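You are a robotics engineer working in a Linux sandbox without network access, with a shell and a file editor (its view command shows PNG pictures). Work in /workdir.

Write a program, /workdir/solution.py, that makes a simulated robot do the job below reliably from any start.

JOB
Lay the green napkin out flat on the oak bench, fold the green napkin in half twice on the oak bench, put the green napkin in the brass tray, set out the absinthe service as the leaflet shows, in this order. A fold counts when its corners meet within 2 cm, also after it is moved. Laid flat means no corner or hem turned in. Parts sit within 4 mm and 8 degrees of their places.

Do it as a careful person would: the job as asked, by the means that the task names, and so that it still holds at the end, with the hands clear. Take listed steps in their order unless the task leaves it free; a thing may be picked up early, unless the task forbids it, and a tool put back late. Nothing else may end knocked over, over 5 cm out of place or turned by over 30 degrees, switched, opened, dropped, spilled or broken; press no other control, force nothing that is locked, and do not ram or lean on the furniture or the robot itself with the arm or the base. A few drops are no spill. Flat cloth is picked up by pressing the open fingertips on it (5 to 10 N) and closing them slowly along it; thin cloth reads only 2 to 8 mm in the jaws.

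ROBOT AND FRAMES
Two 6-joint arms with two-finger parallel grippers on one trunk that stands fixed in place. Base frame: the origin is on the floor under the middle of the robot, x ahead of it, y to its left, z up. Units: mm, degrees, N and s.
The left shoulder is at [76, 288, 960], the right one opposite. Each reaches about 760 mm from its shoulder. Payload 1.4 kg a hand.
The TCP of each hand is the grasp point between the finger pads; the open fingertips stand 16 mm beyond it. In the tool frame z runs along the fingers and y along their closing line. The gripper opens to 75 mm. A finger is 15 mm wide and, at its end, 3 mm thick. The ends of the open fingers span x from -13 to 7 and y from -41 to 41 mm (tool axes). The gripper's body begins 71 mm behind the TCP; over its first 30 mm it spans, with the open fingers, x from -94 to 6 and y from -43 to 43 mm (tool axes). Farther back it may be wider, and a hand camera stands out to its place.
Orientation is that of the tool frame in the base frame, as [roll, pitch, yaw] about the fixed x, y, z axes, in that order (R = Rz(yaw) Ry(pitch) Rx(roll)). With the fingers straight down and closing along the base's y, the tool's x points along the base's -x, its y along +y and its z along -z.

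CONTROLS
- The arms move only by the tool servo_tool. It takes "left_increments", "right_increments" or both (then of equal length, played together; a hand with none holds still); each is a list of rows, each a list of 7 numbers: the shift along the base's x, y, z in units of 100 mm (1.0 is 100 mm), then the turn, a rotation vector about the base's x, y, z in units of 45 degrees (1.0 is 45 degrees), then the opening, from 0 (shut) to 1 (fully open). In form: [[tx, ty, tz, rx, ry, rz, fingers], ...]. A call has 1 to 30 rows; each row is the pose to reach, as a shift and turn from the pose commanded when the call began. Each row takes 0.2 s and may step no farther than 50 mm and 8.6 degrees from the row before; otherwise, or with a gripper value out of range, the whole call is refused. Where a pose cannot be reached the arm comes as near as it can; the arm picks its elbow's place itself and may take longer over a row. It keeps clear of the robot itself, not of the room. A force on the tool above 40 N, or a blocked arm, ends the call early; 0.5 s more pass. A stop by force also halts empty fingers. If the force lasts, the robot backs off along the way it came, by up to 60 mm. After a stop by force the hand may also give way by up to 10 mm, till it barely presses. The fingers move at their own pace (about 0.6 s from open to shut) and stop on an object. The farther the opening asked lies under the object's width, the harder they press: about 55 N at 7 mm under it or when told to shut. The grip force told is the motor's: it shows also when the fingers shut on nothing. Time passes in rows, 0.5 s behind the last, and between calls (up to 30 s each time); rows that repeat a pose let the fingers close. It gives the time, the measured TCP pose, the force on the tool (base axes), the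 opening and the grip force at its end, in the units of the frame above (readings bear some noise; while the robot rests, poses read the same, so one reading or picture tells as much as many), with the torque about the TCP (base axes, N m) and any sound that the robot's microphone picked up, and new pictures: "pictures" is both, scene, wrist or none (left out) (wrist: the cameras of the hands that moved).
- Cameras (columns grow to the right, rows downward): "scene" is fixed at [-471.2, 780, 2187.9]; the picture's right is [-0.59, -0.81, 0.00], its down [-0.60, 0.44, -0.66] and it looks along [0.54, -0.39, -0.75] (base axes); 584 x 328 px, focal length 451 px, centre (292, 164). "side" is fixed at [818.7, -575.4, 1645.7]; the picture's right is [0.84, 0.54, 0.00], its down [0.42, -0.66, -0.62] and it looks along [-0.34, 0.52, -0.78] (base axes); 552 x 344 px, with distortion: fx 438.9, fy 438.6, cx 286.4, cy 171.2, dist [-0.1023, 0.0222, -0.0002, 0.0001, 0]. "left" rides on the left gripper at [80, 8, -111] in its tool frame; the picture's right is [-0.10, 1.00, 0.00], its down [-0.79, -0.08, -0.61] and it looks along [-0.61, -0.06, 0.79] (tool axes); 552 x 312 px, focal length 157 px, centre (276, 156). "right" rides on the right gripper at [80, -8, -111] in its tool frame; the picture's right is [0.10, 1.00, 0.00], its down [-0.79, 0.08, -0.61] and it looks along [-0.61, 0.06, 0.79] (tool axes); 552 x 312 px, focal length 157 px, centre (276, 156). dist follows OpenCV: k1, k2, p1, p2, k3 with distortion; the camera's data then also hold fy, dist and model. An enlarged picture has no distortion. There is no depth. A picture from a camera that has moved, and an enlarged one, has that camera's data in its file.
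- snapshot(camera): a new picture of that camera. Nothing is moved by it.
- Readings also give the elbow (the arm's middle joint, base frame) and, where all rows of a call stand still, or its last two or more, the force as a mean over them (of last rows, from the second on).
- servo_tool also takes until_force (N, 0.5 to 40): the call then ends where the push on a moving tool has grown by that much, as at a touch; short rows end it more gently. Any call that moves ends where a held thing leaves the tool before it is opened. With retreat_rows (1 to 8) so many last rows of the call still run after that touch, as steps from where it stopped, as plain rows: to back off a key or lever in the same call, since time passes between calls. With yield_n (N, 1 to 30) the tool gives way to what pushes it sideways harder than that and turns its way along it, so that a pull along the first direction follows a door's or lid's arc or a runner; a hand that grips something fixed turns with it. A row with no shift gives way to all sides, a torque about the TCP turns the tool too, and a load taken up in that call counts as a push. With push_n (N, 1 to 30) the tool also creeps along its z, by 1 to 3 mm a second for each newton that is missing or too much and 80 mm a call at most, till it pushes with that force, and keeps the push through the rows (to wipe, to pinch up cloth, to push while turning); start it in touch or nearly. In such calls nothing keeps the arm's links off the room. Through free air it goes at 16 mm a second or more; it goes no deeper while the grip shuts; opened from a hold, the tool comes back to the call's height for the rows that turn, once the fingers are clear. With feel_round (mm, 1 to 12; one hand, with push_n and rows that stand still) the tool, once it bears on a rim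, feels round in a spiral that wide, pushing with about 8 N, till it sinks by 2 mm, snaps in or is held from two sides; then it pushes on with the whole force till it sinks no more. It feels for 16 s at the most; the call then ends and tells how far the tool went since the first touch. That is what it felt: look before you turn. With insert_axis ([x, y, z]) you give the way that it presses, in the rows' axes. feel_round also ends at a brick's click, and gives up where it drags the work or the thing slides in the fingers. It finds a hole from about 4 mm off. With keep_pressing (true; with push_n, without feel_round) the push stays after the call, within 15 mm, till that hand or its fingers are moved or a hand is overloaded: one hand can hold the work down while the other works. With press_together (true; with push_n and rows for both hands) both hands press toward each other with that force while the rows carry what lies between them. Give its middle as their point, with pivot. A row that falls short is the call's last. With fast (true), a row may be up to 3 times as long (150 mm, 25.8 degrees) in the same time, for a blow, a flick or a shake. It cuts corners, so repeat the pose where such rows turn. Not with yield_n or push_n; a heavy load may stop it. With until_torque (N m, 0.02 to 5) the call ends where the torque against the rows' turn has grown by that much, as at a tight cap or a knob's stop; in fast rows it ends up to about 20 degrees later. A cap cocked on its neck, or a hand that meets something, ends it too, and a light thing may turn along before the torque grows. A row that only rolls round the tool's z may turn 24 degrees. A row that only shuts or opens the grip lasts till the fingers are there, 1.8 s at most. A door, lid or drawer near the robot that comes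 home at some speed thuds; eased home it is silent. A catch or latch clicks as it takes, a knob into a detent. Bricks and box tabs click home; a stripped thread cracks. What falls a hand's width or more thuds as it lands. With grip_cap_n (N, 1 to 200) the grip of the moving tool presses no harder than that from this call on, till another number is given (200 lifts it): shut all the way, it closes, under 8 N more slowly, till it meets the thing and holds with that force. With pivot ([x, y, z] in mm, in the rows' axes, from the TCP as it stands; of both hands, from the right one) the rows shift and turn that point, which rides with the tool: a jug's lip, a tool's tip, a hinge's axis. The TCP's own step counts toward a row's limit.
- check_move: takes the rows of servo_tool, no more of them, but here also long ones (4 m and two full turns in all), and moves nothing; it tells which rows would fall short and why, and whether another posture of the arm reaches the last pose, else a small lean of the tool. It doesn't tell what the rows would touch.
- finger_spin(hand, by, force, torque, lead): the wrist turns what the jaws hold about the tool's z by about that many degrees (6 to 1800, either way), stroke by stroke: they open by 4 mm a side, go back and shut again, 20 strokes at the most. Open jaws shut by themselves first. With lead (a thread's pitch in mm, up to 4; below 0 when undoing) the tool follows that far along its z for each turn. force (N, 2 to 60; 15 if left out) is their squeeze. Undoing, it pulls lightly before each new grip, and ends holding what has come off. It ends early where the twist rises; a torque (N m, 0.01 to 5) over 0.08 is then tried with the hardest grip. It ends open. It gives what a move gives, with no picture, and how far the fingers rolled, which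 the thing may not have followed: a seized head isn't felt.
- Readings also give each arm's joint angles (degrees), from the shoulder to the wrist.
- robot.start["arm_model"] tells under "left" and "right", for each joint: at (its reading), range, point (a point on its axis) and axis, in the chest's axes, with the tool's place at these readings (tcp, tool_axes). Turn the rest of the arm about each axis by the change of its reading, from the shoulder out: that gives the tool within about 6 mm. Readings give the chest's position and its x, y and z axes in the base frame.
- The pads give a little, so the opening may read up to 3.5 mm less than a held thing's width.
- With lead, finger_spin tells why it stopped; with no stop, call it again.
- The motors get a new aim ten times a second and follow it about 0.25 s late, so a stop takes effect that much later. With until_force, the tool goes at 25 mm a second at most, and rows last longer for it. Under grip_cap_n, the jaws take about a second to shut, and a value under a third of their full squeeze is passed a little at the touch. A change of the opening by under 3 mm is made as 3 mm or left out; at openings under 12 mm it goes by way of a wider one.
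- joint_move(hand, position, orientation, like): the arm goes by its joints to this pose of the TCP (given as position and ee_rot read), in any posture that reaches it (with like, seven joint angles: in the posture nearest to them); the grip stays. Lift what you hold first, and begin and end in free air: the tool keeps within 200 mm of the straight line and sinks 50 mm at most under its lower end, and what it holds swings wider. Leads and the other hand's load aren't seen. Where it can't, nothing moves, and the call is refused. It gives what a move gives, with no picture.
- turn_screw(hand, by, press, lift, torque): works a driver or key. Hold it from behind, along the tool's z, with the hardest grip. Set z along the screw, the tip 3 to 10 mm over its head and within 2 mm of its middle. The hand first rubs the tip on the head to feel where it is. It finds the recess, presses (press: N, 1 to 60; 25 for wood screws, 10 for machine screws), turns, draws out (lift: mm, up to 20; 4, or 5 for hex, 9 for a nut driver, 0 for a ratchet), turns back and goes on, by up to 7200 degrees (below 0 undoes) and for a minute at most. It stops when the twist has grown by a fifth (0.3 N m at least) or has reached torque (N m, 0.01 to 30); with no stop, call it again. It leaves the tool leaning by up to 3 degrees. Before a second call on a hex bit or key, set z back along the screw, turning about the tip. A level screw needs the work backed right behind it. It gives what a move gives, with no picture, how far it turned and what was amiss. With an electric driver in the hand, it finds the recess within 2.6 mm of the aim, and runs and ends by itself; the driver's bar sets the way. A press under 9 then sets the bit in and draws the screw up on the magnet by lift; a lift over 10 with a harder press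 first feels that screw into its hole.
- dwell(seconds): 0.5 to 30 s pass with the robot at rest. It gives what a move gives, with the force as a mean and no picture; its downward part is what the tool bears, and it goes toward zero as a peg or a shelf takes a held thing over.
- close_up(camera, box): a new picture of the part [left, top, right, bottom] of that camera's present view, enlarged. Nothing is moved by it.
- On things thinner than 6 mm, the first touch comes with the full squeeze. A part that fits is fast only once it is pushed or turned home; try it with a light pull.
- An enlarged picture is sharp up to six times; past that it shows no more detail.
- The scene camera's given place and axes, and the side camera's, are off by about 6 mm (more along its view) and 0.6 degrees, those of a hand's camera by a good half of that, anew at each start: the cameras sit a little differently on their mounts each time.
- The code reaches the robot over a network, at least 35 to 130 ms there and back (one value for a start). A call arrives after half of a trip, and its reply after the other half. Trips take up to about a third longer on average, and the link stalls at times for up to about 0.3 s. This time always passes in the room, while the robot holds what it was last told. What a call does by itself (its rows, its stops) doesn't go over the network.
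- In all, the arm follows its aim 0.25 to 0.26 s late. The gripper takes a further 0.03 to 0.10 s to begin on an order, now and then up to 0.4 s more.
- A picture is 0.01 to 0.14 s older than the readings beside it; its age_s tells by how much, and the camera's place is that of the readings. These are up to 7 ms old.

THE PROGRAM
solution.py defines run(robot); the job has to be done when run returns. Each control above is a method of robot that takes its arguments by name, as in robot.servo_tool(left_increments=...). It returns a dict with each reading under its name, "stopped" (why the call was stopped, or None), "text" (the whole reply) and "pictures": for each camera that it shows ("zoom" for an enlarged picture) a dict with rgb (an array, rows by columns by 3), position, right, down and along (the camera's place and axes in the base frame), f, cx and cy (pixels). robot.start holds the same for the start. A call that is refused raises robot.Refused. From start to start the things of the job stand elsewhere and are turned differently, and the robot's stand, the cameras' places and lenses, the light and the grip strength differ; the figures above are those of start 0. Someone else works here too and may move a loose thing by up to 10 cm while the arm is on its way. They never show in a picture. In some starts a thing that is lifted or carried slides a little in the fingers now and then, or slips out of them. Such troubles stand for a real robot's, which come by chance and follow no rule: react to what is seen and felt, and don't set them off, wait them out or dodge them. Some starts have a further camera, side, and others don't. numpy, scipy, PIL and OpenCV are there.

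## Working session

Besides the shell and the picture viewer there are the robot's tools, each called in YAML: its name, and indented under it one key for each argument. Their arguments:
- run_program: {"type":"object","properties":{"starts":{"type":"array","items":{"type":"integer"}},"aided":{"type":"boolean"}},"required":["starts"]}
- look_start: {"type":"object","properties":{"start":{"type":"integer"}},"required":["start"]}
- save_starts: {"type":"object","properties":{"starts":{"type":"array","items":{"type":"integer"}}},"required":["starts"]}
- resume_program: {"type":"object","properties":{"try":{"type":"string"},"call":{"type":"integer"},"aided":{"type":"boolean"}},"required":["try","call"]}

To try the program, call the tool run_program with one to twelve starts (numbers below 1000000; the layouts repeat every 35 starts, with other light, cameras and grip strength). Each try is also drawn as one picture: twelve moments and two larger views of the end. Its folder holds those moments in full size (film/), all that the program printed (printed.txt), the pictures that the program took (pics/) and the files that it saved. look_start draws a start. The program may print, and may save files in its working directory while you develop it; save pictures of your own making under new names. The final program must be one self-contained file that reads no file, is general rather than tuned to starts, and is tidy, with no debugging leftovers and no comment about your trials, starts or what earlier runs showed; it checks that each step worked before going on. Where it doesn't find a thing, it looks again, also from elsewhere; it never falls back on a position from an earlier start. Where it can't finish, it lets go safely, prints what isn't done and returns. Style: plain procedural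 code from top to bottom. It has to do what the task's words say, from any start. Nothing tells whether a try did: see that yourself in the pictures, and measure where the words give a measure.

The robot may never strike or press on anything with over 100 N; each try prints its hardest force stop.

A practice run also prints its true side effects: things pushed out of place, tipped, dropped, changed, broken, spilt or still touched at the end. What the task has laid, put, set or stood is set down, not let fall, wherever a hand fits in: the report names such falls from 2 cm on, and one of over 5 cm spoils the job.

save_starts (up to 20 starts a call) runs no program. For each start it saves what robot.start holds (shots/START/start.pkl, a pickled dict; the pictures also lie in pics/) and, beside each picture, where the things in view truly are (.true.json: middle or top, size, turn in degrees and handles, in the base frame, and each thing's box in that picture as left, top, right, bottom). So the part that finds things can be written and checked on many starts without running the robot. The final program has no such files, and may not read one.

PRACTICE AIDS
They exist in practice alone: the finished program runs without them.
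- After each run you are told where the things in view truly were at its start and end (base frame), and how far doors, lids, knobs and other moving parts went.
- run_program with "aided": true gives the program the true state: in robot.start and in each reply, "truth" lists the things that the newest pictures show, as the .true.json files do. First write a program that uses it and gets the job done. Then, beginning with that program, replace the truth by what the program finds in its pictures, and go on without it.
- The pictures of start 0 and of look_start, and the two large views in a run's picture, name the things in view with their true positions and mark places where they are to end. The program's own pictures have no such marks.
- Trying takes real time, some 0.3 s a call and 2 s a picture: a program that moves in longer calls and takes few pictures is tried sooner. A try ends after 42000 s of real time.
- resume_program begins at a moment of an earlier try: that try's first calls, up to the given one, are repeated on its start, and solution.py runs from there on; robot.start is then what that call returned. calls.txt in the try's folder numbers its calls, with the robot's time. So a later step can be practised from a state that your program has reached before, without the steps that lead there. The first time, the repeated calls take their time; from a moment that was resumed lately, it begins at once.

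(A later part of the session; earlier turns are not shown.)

View /workdir/view/z.png

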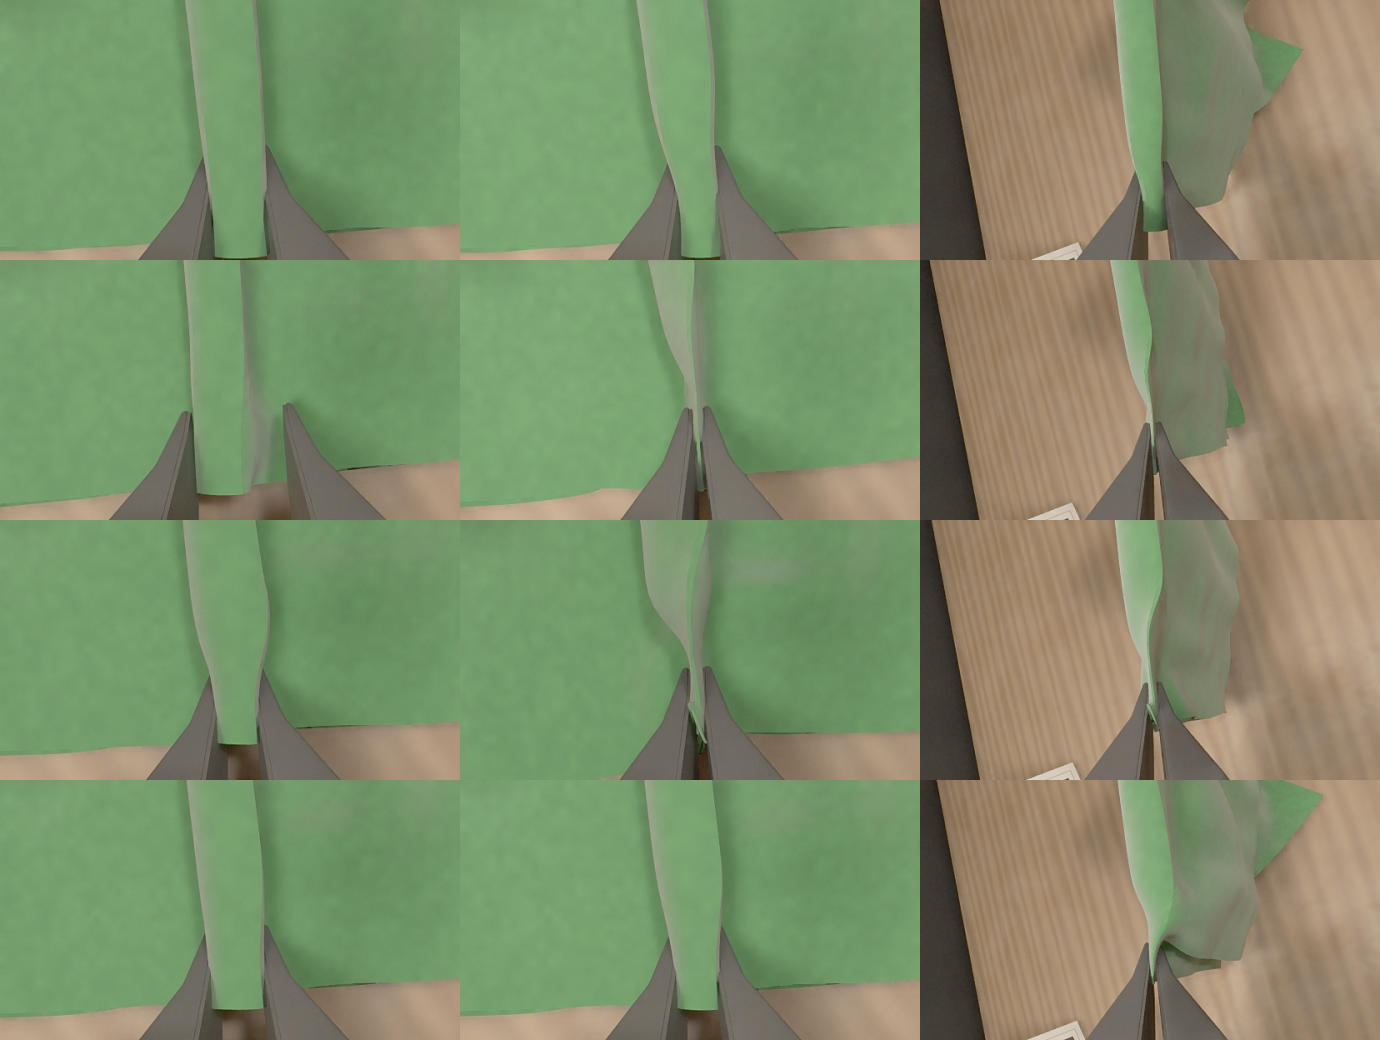

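```bash
cd /workdir; ls; wc -l dev/src/*.py dev/*.py
```

```text
__pycache__
dev
pics
runs
shots
solution.py
start0
view
    65 dev/src/00_head.py
   285 dev/src/10_arm.py
   153 dev/src/15_plan.py
   264 dev/src/20_cam.py
    82 dev/src/22_scene.py
    98 dev/src/25_see_cloth.py
   322 dev/src/30_cloth.py
   186 dev/src/35_fold.py
    83 dev/ba.py
    65 dev/ba2.py
   142 dev/base.py
    14 dev/both.py
     7 dev/bright.py
    55 dev/common.py
   117 dev/devlog.py
    36 dev/f2.py
    10 dev/f3.py
     8 dev/film.py
     9 dev/last.py
  1429 dev/lib.py
    13 dev/m_cap.py
    30 dev/m_cloth.py
    20 dev/m_col.py
    54 dev/m_face.py
    31 dev/m_feet.py
    15 dev/m_tmp.py
    23 dev/m_unfold.py
    25 dev/maps.py
    17 dev/mos.py
    14 dev/ortho.py
    14 dev/ortho2.py
     7 dev/osheet.py
    11 dev/plog.py
    18 dev/sheet.py
    22 dev/t1.py
    18 dev/t10.py
    37 dev/t11.py
    29 dev/t12.py
     9 dev/t13.py
    23 dev/t14.py
    21 dev/t15.py
    21 dev/t16.py
    15 dev/t17.py
    18 dev/t18.py
    20 dev/t19.py
    29 dev/t2.py
    25 dev/t20.py
     7 dev/t21.py
    18 dev/t22.py
    51 dev/t3.py
    24 dev/t4.py
    38 dev/t5.py
    48 dev/t6.py
    27 dev/t7.py
    10 dev/t8.py
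    25 dev/t9.py
    18 dev/ts.py
  4275 total
```

```bash
cd /workdir/dev; cat src/00_head.py src/10_arm.py src/15_plan.py
```

```text
"""Spreads and folds the napkin, puts it in the tray and sets out the absinthe service.

Lengths are in mm, angles in degrees, places in the base frame.
"""
import cv2
import numpy as np
from scipy import ndimage
from scipy.optimize import least_squares
from scipy.spatial.distance import cdist
from scipy.spatial.transform import Rotation
from scipy.stats import theilslopes

X, Y, Z = STILL = np.eye(3)
BENCH = 735.0
ARM = {}
JOB = {}


class Unfinished(Exception):
    """A step that could not be brought to its end."""


# ---------------------------------------------------------------- geometry

def unit(v):
    v = np.asarray(v, float)
    return v / np.maximum(np.linalg.norm(v, axis=-1, keepdims=True), 1e-12)


def length(v):
    return np.linalg.norm(v, axis=-1)


def turn(vector):
    """The rotation matrix of a rotation vector in degrees."""
    return Rotation.from_rotvec(np.radians(vector)).as_matrix()


def turn_of(matrix):
    return np.degrees(Rotation.from_matrix(matrix).as_rotvec())


def heading(v):
    return np.degrees(np.arctan2(v[1], v[0]))


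def along(angle):
    angle = np.radians(angle)
    return np.stack([np.cos(angle), np.sin(angle), np.zeros_like(angle)], -1)


def wrap(angle, period=360):
    return (angle + period / 2) % period - period / 2


def at_height(point, z):
    return np.array([point[0], point[1], z], float)


def pointing(yaw=0.0, lean=0.0, lean_to=None):
    """Tool axes: fingers down and closing across `yaw`, their tips leant out towards `lean_to`."""
    axis = along((yaw if lean_to is None else lean_to) - 90)
    return turn(axis * lean) @ turn(Z * yaw) @ np.diag([-1.0, 1.0, -1.0])


# ---------------------------------------------------------------- arm model

SIDE = {"left": 1.0, "right": -1.0}
SHOULDER = {hand: np.array([60.0, 300.0 * side, 960.0]) for hand, side in SIDE.items()}
UPPER_ARM, FOREARM, FOREARM_BEND, WRIST = 264.0, 252.2, 13.76, 74.0
HAND = np.array([44.0, 0.0, 166.3])
RANGE = np.array([[-148, 173], [-88, 118], [22, 175], [-88, 88], [2, 178], [-118, 118]], float)
SAG = np.array([0, 0.02, 0.04, 0.17, 0.3, 0])
BACKLASH = np.array([0.14, 0.1, 0.0, 0.12, 0.04, 0.08])
DRAG = np.array([1.0, 0.3, 0.3, 0.06, 0.08, 0.1])
STIFFNESS = np.radians([80, 80, 80, 10, 10, 10])
FULL_OPENING = 75.0


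def other_hand(hand):
    return "left" if hand == "right" else "right"


def link_angles(q):
    return np.radians([q[..., 1], q[..., 1] + q[..., 2] - FOREARM_BEND, q[..., 1] + q[..., 2] + q[..., 3]])


def forward(hand, q):
    """Place and axes of the tool for one set of joint angles, or for many."""
    side, q = SIDE[hand], np.asarray(q, float)
    yaw = np.radians(-side * q[..., 0])
    upper, fore, wrist = link_angles(q)
    out = 20 + UPPER_ARM * np.sin(upper) + FOREARM * np.sin(fore) + WRIST * np.sin(wrist)
    up = UPPER_ARM * np.cos(upper) + FOREARM * np.cos(fore) + WRIST * np.cos(wrist)
    axes = Rotation.from_euler("ZYX", np.stack([yaw, wrist, np.radians(side * (90 - q[..., 4]))], -1)).as_matrix()
    axes = axes @ turn(-side * q[..., 5:] * Z)
    return SHOULDER[hand] + np.stack([out * np.cos(yaw), out * np.sin(yaw), up], -1) + axes @ HAND, axes


def joints(hand, place, axes):
    """The joint angles for a tool pose; out of reach, the elbow comes out overstretched."""
    side = SIDE[hand]
    wrist = place - axes @ HAND - SHOULDER[hand]
    yaw = heading(wrist)
    x, _, z = (turn(Z * -yaw) @ axes).T
    pitch = np.arctan2(z[0], z[2]) % (2 * np.pi)
    out, up = length(wrist[:2]) - 20 - WRIST * np.sin(pitch), wrist[2] - WRIST * np.cos(pitch)
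    stretch = (out ** 2 + up ** 2 - UPPER_ARM ** 2 - FOREARM ** 2) / (2 * UPPER_ARM * FOREARM)
    bend = np.arccos(np.clip(stretch, -1, 1))
    shoulder = np.degrees(np.arctan2(out, up) - np.arctan2(FOREARM * np.sin(bend), UPPER_ARM + FOREARM * np.cos(bend)))
    elbow = np.degrees(bend - max(0, stretch - 1)) + FOREARM_BEND
    normal = np.array([np.cos(pitch), 0, -np.sin(pitch)])
    return np.array([-side * yaw, shoulder, elbow, np.degrees(pitch) - shoulder - elbow,
                     90 + side * np.degrees(np.arcsin(np.clip(z[1], -1, 1))),
                     side * np.degrees(np.arctan2(x @ np.cross(normal, z), x @ normal))])


def leeway(hand, place, axes):
    """How many degrees the tightest joint has left at this pose; below 0 it is out of reach."""
    q = joints(hand, place, axes) - ARM[hand]["offset"]
    return min((q - RANGE[:, 0]).min(), (RANGE[:, 1] - q).min())


def weight_on_joints(hand, q):
    """The torques (N m) that the arm's own weight puts on its joints."""
    upper, fore, wrist = np.sin(link_angles(q))
    tilt = np.radians(q[4] - 90)
    on_wrist = wrist * (1.05 + 0.62 * np.cos(tilt)) + 0.07 * np.cos(link_angles(q)[2]) * np.cos(np.radians(q[5]))
    on_elbow = on_wrist + 5.44 * fore
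    return np.array([0, on_elbow + 8.93 * upper, on_elbow, on_wrist, -0.62 * np.sin(tilt) * -np.cos(link_angles(q)[2]), 0])


def push_on_joints(hand, q):
    """The torques (N m) that the motors need for the force that the tool is to exert."""
    return ARM[hand]["push"] @ slopes(hand, q)[:3] * np.degrees(0.001)


def slack(hand, q, way):
    """How far the links stand from their motors by sag and backlash, after moving that way."""
    weight = weight_on_joints(hand, q) - push_on_joints(hand, q)
    return SAG * weight + BACKLASH * np.tanh((weight - DRAG * way) / (0.6 * DRAG))


def friction(hand, q):
    """How far each motor's order has to lead it, to move it backward and to move it forward."""
    usual = np.array([0.42, 0.35 + 0.11 * abs(weight_on_joints(hand, q)[1]), 0.95, 0.8, 0.8, 0.75])
    return ARM[hand]["friction"] * [-usual, usual]


# ---------------------------------------------------------------- moving

def read_pose(hand, reply):
    return np.array(reply[hand + "_position"]), Rotation.from_euler("xyz", reply[hand + "_ee_rot"], degrees=True).as_matrix()


def slopes(hand, q):
    """The tool's shift and turn for a degree of each joint."""
    (place, axes), (places, all_axes) = forward(hand, q), forward(hand, q + 0.01 * np.eye(6))
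    return np.c_[places - place, turn_of(all_axes @ axes.T)].T / 0.01


def read_joints(hand, reply):
    """The motors' angles, from their own readings and the reading of the tool's pose together."""
    q = np.delete(reply[hand + "_joint angles"], 2)
    (place, axes), (read_place, read_axes) = forward(hand, q), read_pose(hand, reply)
    noise = np.array([0.12] * 3 + [0.04] * 3)
    table = slopes(hand, q) / noise[:, None]
    return q + np.linalg.solve(table.T @ table + np.eye(6) / 0.035 ** 2, table.T @ (np.r_[read_place - place, turn_of(read_axes @ axes.T)] / noise))


def take_readings(reply):
    JOB["reply"] = reply
    for hand, arm in ARM.items():
        q = read_joints(hand, reply)
        step = q - arm["motors"]
        arm["way"] = np.clip(arm["way"] + np.where(abs(step) > 0.06, step, 0) / 0.16, -1, 1)
        arm["motors"], arm["opening"] = q, reply[hand + "_opening"]
    return reply


def wake(robot):
    """Sets up what is known of the arms before they have moved."""
    JOB.clear()
    JOB["robot"] = robot
    for hand in SIDE:
        model, camera = robot.start["arm_model"][hand], robot.start["pictures"][hand]
        axes = turn(turn_of(np.array(model["tool_axes"]).T))
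        place = np.array(model["tcp"]) + robot.start["chest position"]
        q = read_joints(hand, robot.start)
        ARM[hand] = dict(motors=q, order=q, way=np.zeros(6), offset=np.zeros(6), aim=(place, axes), push=np.zeros(3), friction=np.ones((2, 6)),
                         grip=robot.start[hand + "_opening"], mount_error=np.zeros(6), lens=(camera["f"], np.array(camera["rgb"].shape[1::-1])),
                         mount=(axes.T @ (camera["position"] - place), axes.T @ camera_axes(camera)))
    take_readings(robot.start)


def true_joints(hand):
    arm = ARM[hand]
    return arm["motors"] + arm["offset"] + slack(hand, arm["motors"], arm["way"])


def tool(hand):
    """Where the tool truly is."""
    return forward(hand, true_joints(hand))


def send(orders, grips, rest=3, **options):
    """Plays joint orders with their openings, for one hand or both, and rests so many rows. Returns the last reply."""
    robot, count = JOB["robot"], max(len(order) for order in orders.values()) + rest
    orders = {hand: np.array([ARM[hand]["order"], *order] + [order[-1]] * (count - len(order))) for hand, order in orders.items()}
    grips = {hand: np.array([ARM[hand]["grip"], *grip] + [grip[-1]] * (count - len(grip))) for hand, grip in grips.items()}
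    parts = np.ones(count)
    limit = 2.9 if options.get("fast") else 0.96
    for hand, order in orders.items():
        places, axes = forward(hand, order)
        parts = np.max([parts, length(np.diff(places, axis=0)) / 50 / limit,
                        length(turn_of(axes[1:] @ axes[:-1].transpose(0, 2, 1))) / 8.6 / limit], axis=0)
    times = np.concatenate([k + np.arange(1, n + 1) / n for k, n in enumerate(np.ceil(parts).astype(int))])
    for first in range(0, len(times), 30):
        rows = {}
        for hand, arm in ((hand, ARM[hand]) for hand in orders):
            table = np.c_[orders[hand], grips[hand]]
            table = np.stack([np.interp(times[first:first + 30], np.arange(count + 1), column) for column in table.T], 1)
            (place, axes), (places, all_axes) = forward(hand, arm["order"]), forward(hand, table[:, :6])
            rows[hand + "_increments"] = np.c_[(places - place) / 100, turn_of(all_axes @ axes.T) / 45,
                                               np.clip(table[:, 6] / FULL_OPENING, 0, 1)].tolist()
            arm["order"], arm["grip"] = table[-1, :6], table[-1, 6]
        reply = take_readings(robot.servo_tool(**rows, **options))
        if reply["stopped"] or "out of reach" in reply["text"]:
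            for hand in orders:
                ARM[hand].update(order=ARM[hand]["motors"], aim=tool(hand), push=np.zeros(3))
            reply["stopped"] = reply["stopped"] or "out of reach"
            break
    return reply


def lead_of(hand):
    """By how much each motor's order lies ahead of it against the friction."""
    arm = ARM[hand]
    return arm["order"] - arm["motors"] - push_on_joints(hand, arm["motors"]) / STIFFNESS


def orders_for(hand, path, push=None):
    """The motor orders that take the links along a path of true joint angles, leading the friction.

    The force that the tool exerts changes evenly to `push` on the way.
    """
    arm = ARM[hand]
    last, lead, way = true_joints(hand), lead_of(hand), arm["way"]
    orders = []
    for q, arm["push"] in zip(path, np.linspace(arm["push"], arm["push"] if push is None else push, len(path) + 1)[1:]):
        moves = abs(q - last) > 0.07
        way = np.where(moves, np.sign(q - last), way)
        lead = np.clip(np.where(moves, 9 * way, lead), *friction(hand, q))
        last = np.where(moves, q, last)
        order = q - arm["offset"] - slack(hand, q, way) + lead + push_on_joints(hand, q) / STIFFNESS
        orders.append(np.clip(order, RANGE[:, 0] - [0, 0, 4, 0, 0, 0], RANGE[:, 1] - 1))
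    return orders


def line(start, end, step, count=None):
    """Poses along a straight line, the start left out."""
    spin = turn_of(end[1] @ start[1].T)
    count = count or max(1, int(np.ceil(max(length(end[0] - start[0]) / step, length(spin) / min(7.0, step / 3)))))
    return [(start[0] + (end[0] - start[0]) * k, turn(spin * k) @ start[1]) for k in np.arange(1, count + 1) / count]


def drive(paths, grip=None, push=None, free=True, **options):
    """Takes each hand through its true joint angles, one set a row, easing into the last.

    A move that ends in free air tells how much friction the joints have.
    """
    starts = {hand: true_joints(hand) for hand in paths}
    paths = {hand: np.array([starts[hand], *path]) for hand, path in paths.items()}
    paths = {hand: [*path[1:-1], *(path[-1] - np.outer([0.45, 0.15, 0], path[-1] - path[-2]))] for hand, path in paths.items()}
    reply = send({hand: orders_for(hand, path, push) for hand, path in paths.items()},
                 {hand: [ARM[hand]["grip"] if grip is None else grip] * len(path) for hand, path in paths.items()}, **options)
    for hand, path in paths.items():
        travel = path[-1] - [starts[hand], *path][-5:][0]
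        if free and not reply["stopped"]:
            share = np.where([travel < -0.7, travel > 0.7], np.clip(lead_of(hand) / friction(hand, path[-1]), 0.6, 1.5), 1)
            ARM[hand]["friction"] = np.clip(ARM[hand]["friction"] * share ** 0.4, 0.45, 1.9)
    return reply


def follow(paths, grip=None, **options):
    """Takes each hand through its list of true tool poses, one a row."""
    for hand, path in paths.items():
        ARM[hand]["aim"] = path[-1]
    return drive({hand: [joints(hand, *pose) for pose in path] for hand, path in paths.items()}, grip, **options)


def move(hand, *stops, step=35, grip=None, **options):
    """Straight lines through stops, each a place or a (place, axes) pair."""
    path = [ARM[hand]["aim"]]
    for stop in stops:
        path += line(path[-1], stop if isinstance(stop, tuple) else (np.asarray(stop, float), path[-1][1]), step)
    return follow({hand: path[1:]}, grip, **options)


def settle(hand, within=1.0, tries=4):
    """Brings the joints that stuck short of the aim up to it anew, from above. Returns the miss."""
    goal = joints(hand, *ARM[hand]["aim"])
    for _ in range(tries):
        q = true_joints(hand)
        effect = slopes(hand, q) * (goal - q) * np.array([1, 1, 1, 1.2, 1.2, 1.2])[:, None]
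        if length(effect.sum(1)) < within:
            break
        stuck = length(effect.T) > min(0.45 * within, 0.9 * length(effect.T).max())
        end = np.where(stuck, goal, q)
        back = end - stuck * np.where([0, 1, 1, 1, 0, 0], [0, 1, 1, -1, 0, 0], np.sign(goal - q))
        drive({hand: [back, back, back, (back + end) / 2, end]})
    return length(tool(hand)[0] - ARM[hand]["aim"][0])


def set_fingers(hands, opening, rows=1, **options):
    """Opens or shuts the fingers over so many rows while the arms keep their orders."""
    hands = [hands] if isinstance(hands, str) else hands
    return send({hand: [ARM[hand]["order"]] * rows for hand in hands},
                {hand: list(np.linspace(ARM[hand]["grip"], opening, rows + 1)[1:]) for hand in hands}, **options)


# Balls, each a middle in the tool's axes and a radius, that cover the hand but for its fingertips.
HAND_BALLS = np.array([[-44, 0, -235, 84], [-44, 0, -166, 62], [-44, 0, -112, 42], [30, 0, -135, 22], [85, 0, -118, 30]]
                      + [[x, y, z, radius] for y in (-30, 30) for x, z, radius in ((-78, -87, 22), (-44, -87, 24), (-10, -87, 22), (-55, -55, 18),
                                                                                  (-20, -50, 24), (-12, -20, 18))], float)


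def balls(hand, place, axes):
    """Balls that cover the hand and the forearm."""
    q = joints(hand, place, axes)
    upper, fore, _ = link_angles(q)
    out = along(-SIDE[hand] * q[0])
    elbow = SHOULDER[hand] + (20 + UPPER_ARM * np.sin(upper)) * out + UPPER_ARM * np.cos(upper) * Z
    forearm = elbow + np.outer(np.linspace(0, FOREARM, 5), np.sin(fore) * out + np.cos(fore) * Z)
    return np.r_[np.c_[place + HAND_BALLS[:, :3] @ axes.T, HAND_BALLS[:, 3]], np.c_[forearm, np.full(5, 60)]]


def clearance(poses, posts=None):
    """The least room that the arms have, from each other, the trunk, the bench and these posts (x, y, radius, top)."""
    parts = [balls(hand, *pose) for hand, pose in poses.items()]
    every = np.concatenate(parts)
    posts = JOB.get("posts", []) if posts is None else posts
    room = min((length(np.maximum(every[:, [0, 2]] - (135, 823), 0)) - 75).min(), (every[:, 2] - every[:, 3]).min() - BENCH)
    if len(posts):
        posts = np.array(posts)
        gaps = np.maximum([cdist(every[:, :2], posts[:, :2]) - posts[:, 2], every[:, 2:3] - posts[:, 3]], 0)
        room = min(room, (np.hypot(*gaps) - every[:, 3:]).min())
    if len(parts) == 2:
        room = min(room, (cdist(parts[0][:, :3], parts[1][:, :3]) - parts[0][:, 3:] - parts[1][:, 3]).min())
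    return room


# ---------------------------------------------------------------- finding ways

def strain(hand, place, axes, alone=False):
    """What it costs to hold this pose: nothing in an easy posture with room all round."""
    poses = {hand: (place, axes)} if alone else {hand: (place, axes), other_hand(hand): ARM[other_hand(hand)]["aim"]}
    return 3 * max(0, 54 - joints(hand, place, axes)[2]) + 20 * max(0, 5 - leeway(hand, place, axes)) + 4 * max(0, 5 - clearance(poses))


def resting(hand):
    """A pose out of the other arm's way."""
    return np.array([330.0, 330 * SIDE[hand], 1010]), pointing(0, 14)


def reaching(hand, place, yaw):
    """Downward tool axes that close across `yaw` as far as the wrist turns, leant out just enough for an easy posture."""
    out = heading(place - SHOULDER[hand])
    for lean in range(0, 85, 2):
        axes = pointing(out + np.clip(wrap(yaw - out), -108, 108), lean, out)
        q = joints(hand, place, axes)
        if q[2] > 55 + max(0, 20 - lean) / 2 and q[3] < 80:
            break
    return axes


def easiest(wishes, start):
    """Poses at the wished places, turned away from the wished axes only as far as reach and room demand, and their cost."""
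    def poses(spins):
        return {hand: (place, turn(spin) @ axes) for (hand, (place, axes)), spin in zip(wishes.items(), spins.reshape(-1, 3))}

    def faults(spins):
        both = {**{hand: ARM[hand]["aim"] for hand in SIDE}, **poses(spins)}
        q = np.array([joints(hand, *both[hand]) - ARM[hand]["offset"] for hand in wishes])
        tight = np.maximum(0, np.maximum(RANGE[:, 0] + [6, 6, 34, 6, 6, 6] - q, q - RANGE[:, 1] + 6))
        return np.r_[(spins.reshape(-1, 3) / [14, 14, 7]).ravel(), tight.ravel(), max(0, 16 - clearance(both)) / 1.5]

    first = np.concatenate([turn_of(start[hand][1] @ axes.T) for hand, (_, axes) in wishes.items()])
    fit = least_squares(faults, first + 0.01, x_scale=10, ftol=0.002, max_nfev=25)
    return poses(fit.x), fit.cost


def yaw_of(hand, pose=None):
    q = joints(hand, *(pose or ARM[hand]["aim"]))
    return -SIDE[hand] * (q[0] - q[5])


def raised(hand, pose, height):
    place = at_height(pose[0], max(height, pose[0][2]))
    return place, pose[1] if strain(hand, place, pose[1], alone=True) == 0 else reaching(hand, place, yaw_of(hand, pose))


def arc(hand, start, end, shares):
    """Poses on the joint-wise way between two poses, the tool kept as high as the lower of them."""
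    first, last = joints(hand, *start), joints(hand, *end)
    places, axes = forward(hand, first + np.outer(shares, last - first))
    places[:, 2] = np.maximum(places[:, 2], min(start[0][2], end[0][2]))
    return list(zip(places, axes))


def swing(goals, grip=None, **options):
    """Takes the hands together, joint-wise, to their poses."""
    count = 1
    for hand, goal in goals.items():
        places, axes = map(np.array, zip(*arc(hand, ARM[hand]["aim"], goal, np.linspace(0, 1, 9))))
        count = max(count, 1 + int(8 * max(length(np.diff(places, axis=0)).max() / 42,
                                           length(turn_of(axes[1:] @ axes[:-1].transpose(0, 2, 1))).max() / 7.6)))
    return follow({hand: arc(hand, ARM[hand]["aim"], goal, np.arange(1, count + 1) / count) for hand, goal in goals.items()}, grip, **options)


def room_on_way(legs):
    """The least clearance on a row of swings."""
    poses, room = {hand: ARM[hand]["aim"] for hand in SIDE}, np.inf
    for leg in legs:
        ways = [arc(hand, poses[hand], leg.get(hand, poses[hand]), np.linspace(0.08, 1, 12)) for hand in SIDE]
        room = min(room, *(clearance(dict(zip(SIDE, pair))) for pair in zip(*ways)))
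        poses.update(leg)
    return room


def travel(goals, grip=None):
    """Takes the hands to their poses by the first of some ways that keeps clear of everything."""
    now = {hand: ARM[hand]["aim"] for hand in SIDE}
    enough = min(15, clearance(now) - 2, clearance({**now, **goals}) - 2)
    up, over = ({hand: raised(hand, poses[hand], 950) for hand in goals} for poses in (now, goals))
    ways = [[goals], [up, goals], [over, goals], [up, over, goals]]
    for hand in goals:
        ways += [[up, {hand: resting(hand)}, over, goals], [up, {hand: over[hand]}, over, goals]]
    ways.append([up, {hand: resting(hand) for hand in goals}, over, goals])
    best = None
    for legs in ways:
        room = room_on_way(legs)
        if best is None or room > best[0]:
            best = room, legs
        if room >= enough:
            break
    log('   travel', len(best[1]), round(best[0]), round(enough)) if len(best[1]) > 1 or best[0] < 0 else None  #dev
    if best[0] < min(enough, 0) - 8:
        raise Unfinished("the arms have no clear way")
    for leg in best[1]:
        reply = swing(leg, grip)
    return reply


def glide(poses, step=35, **options):
    """Takes the hands together along straight lines to their poses."""
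    count = max(len(line(ARM[hand]["aim"], pose, step)) for hand, pose in poses.items())
    return follow({hand: line(ARM[hand]["aim"], pose, step, count) for hand, pose in poses.items()}, **options)


def shift(ways, step=35, **options):
    return glide({hand: (ARM[hand]["aim"][0] + way, ARM[hand]["aim"][1]) for hand, way in ways.items()}, step, **options)


def raise_by(hands, height, step=35, **options):
    return shift({hand: height * Z for hand in hands}, step, **options)


def viewpoint(hand, target, bearing, slant, distance, alone=False):
    """The easiest pose from which a hand's camera sees the target from that side, clear of its fingers, and its cost."""
    ray = -(np.sin(np.radians(slant)) * along(bearing) + np.cos(np.radians(slant)) * Z)
    base = turn(slant * along(bearing + 90)) @ pointing()
    best = None
    for roll in range(0, 360, 20):
        for ahead in (0, 10):
            axes = turn(roll * ray) @ base @ turn(ahead * Y)
            pose = target - distance * ray - axes @ ARM[hand]["mount"][0], axes
            cost = strain(hand, *pose, alone) + length(joints(hand, *pose) - joints(hand, *ARM[hand]["aim"])) / 30
            if best is None or cost < best[1]:
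                best = pose, cost
    return best


def stand_back(*hands, grip=FULL_OPENING):
    travel({hand: resting(hand) for hand in hands}, grip)


def inspect(hand, points, count=3, slant=25, distance=300, first=None):
    """Enlarged pictures of these points from sides that lie as far apart as the arm can reach."""
    target = (np.min(points, axis=0) + np.max(points, axis=0)) / 2
    home = heading(SHOULDER[hand] - target) if first is None else first
    options = {side: viewpoint(hand, target, home + side, slant, distance) for side in range(-100, 101, 25)}
    limit = max(30, sorted(cost for _, cost in options.values())[count - 1])
    sides = [side for side, (_, cost) in options.items() if cost <= limit]
    views = []
    for k in np.linspace(0, len(sides) - 1, count).round().astype(int) if count > 1 else [np.argmin(np.abs(sides))]:
        travel({hand: options[sides[k]][0]}, FULL_OPENING)
        views.append(look(hand, points))
    return views


def square_round(middle, half):
    return np.array([at_height(middle, BENCH) + (x, y, 0) for x in (-half, half) for y in (-half, half)])
```

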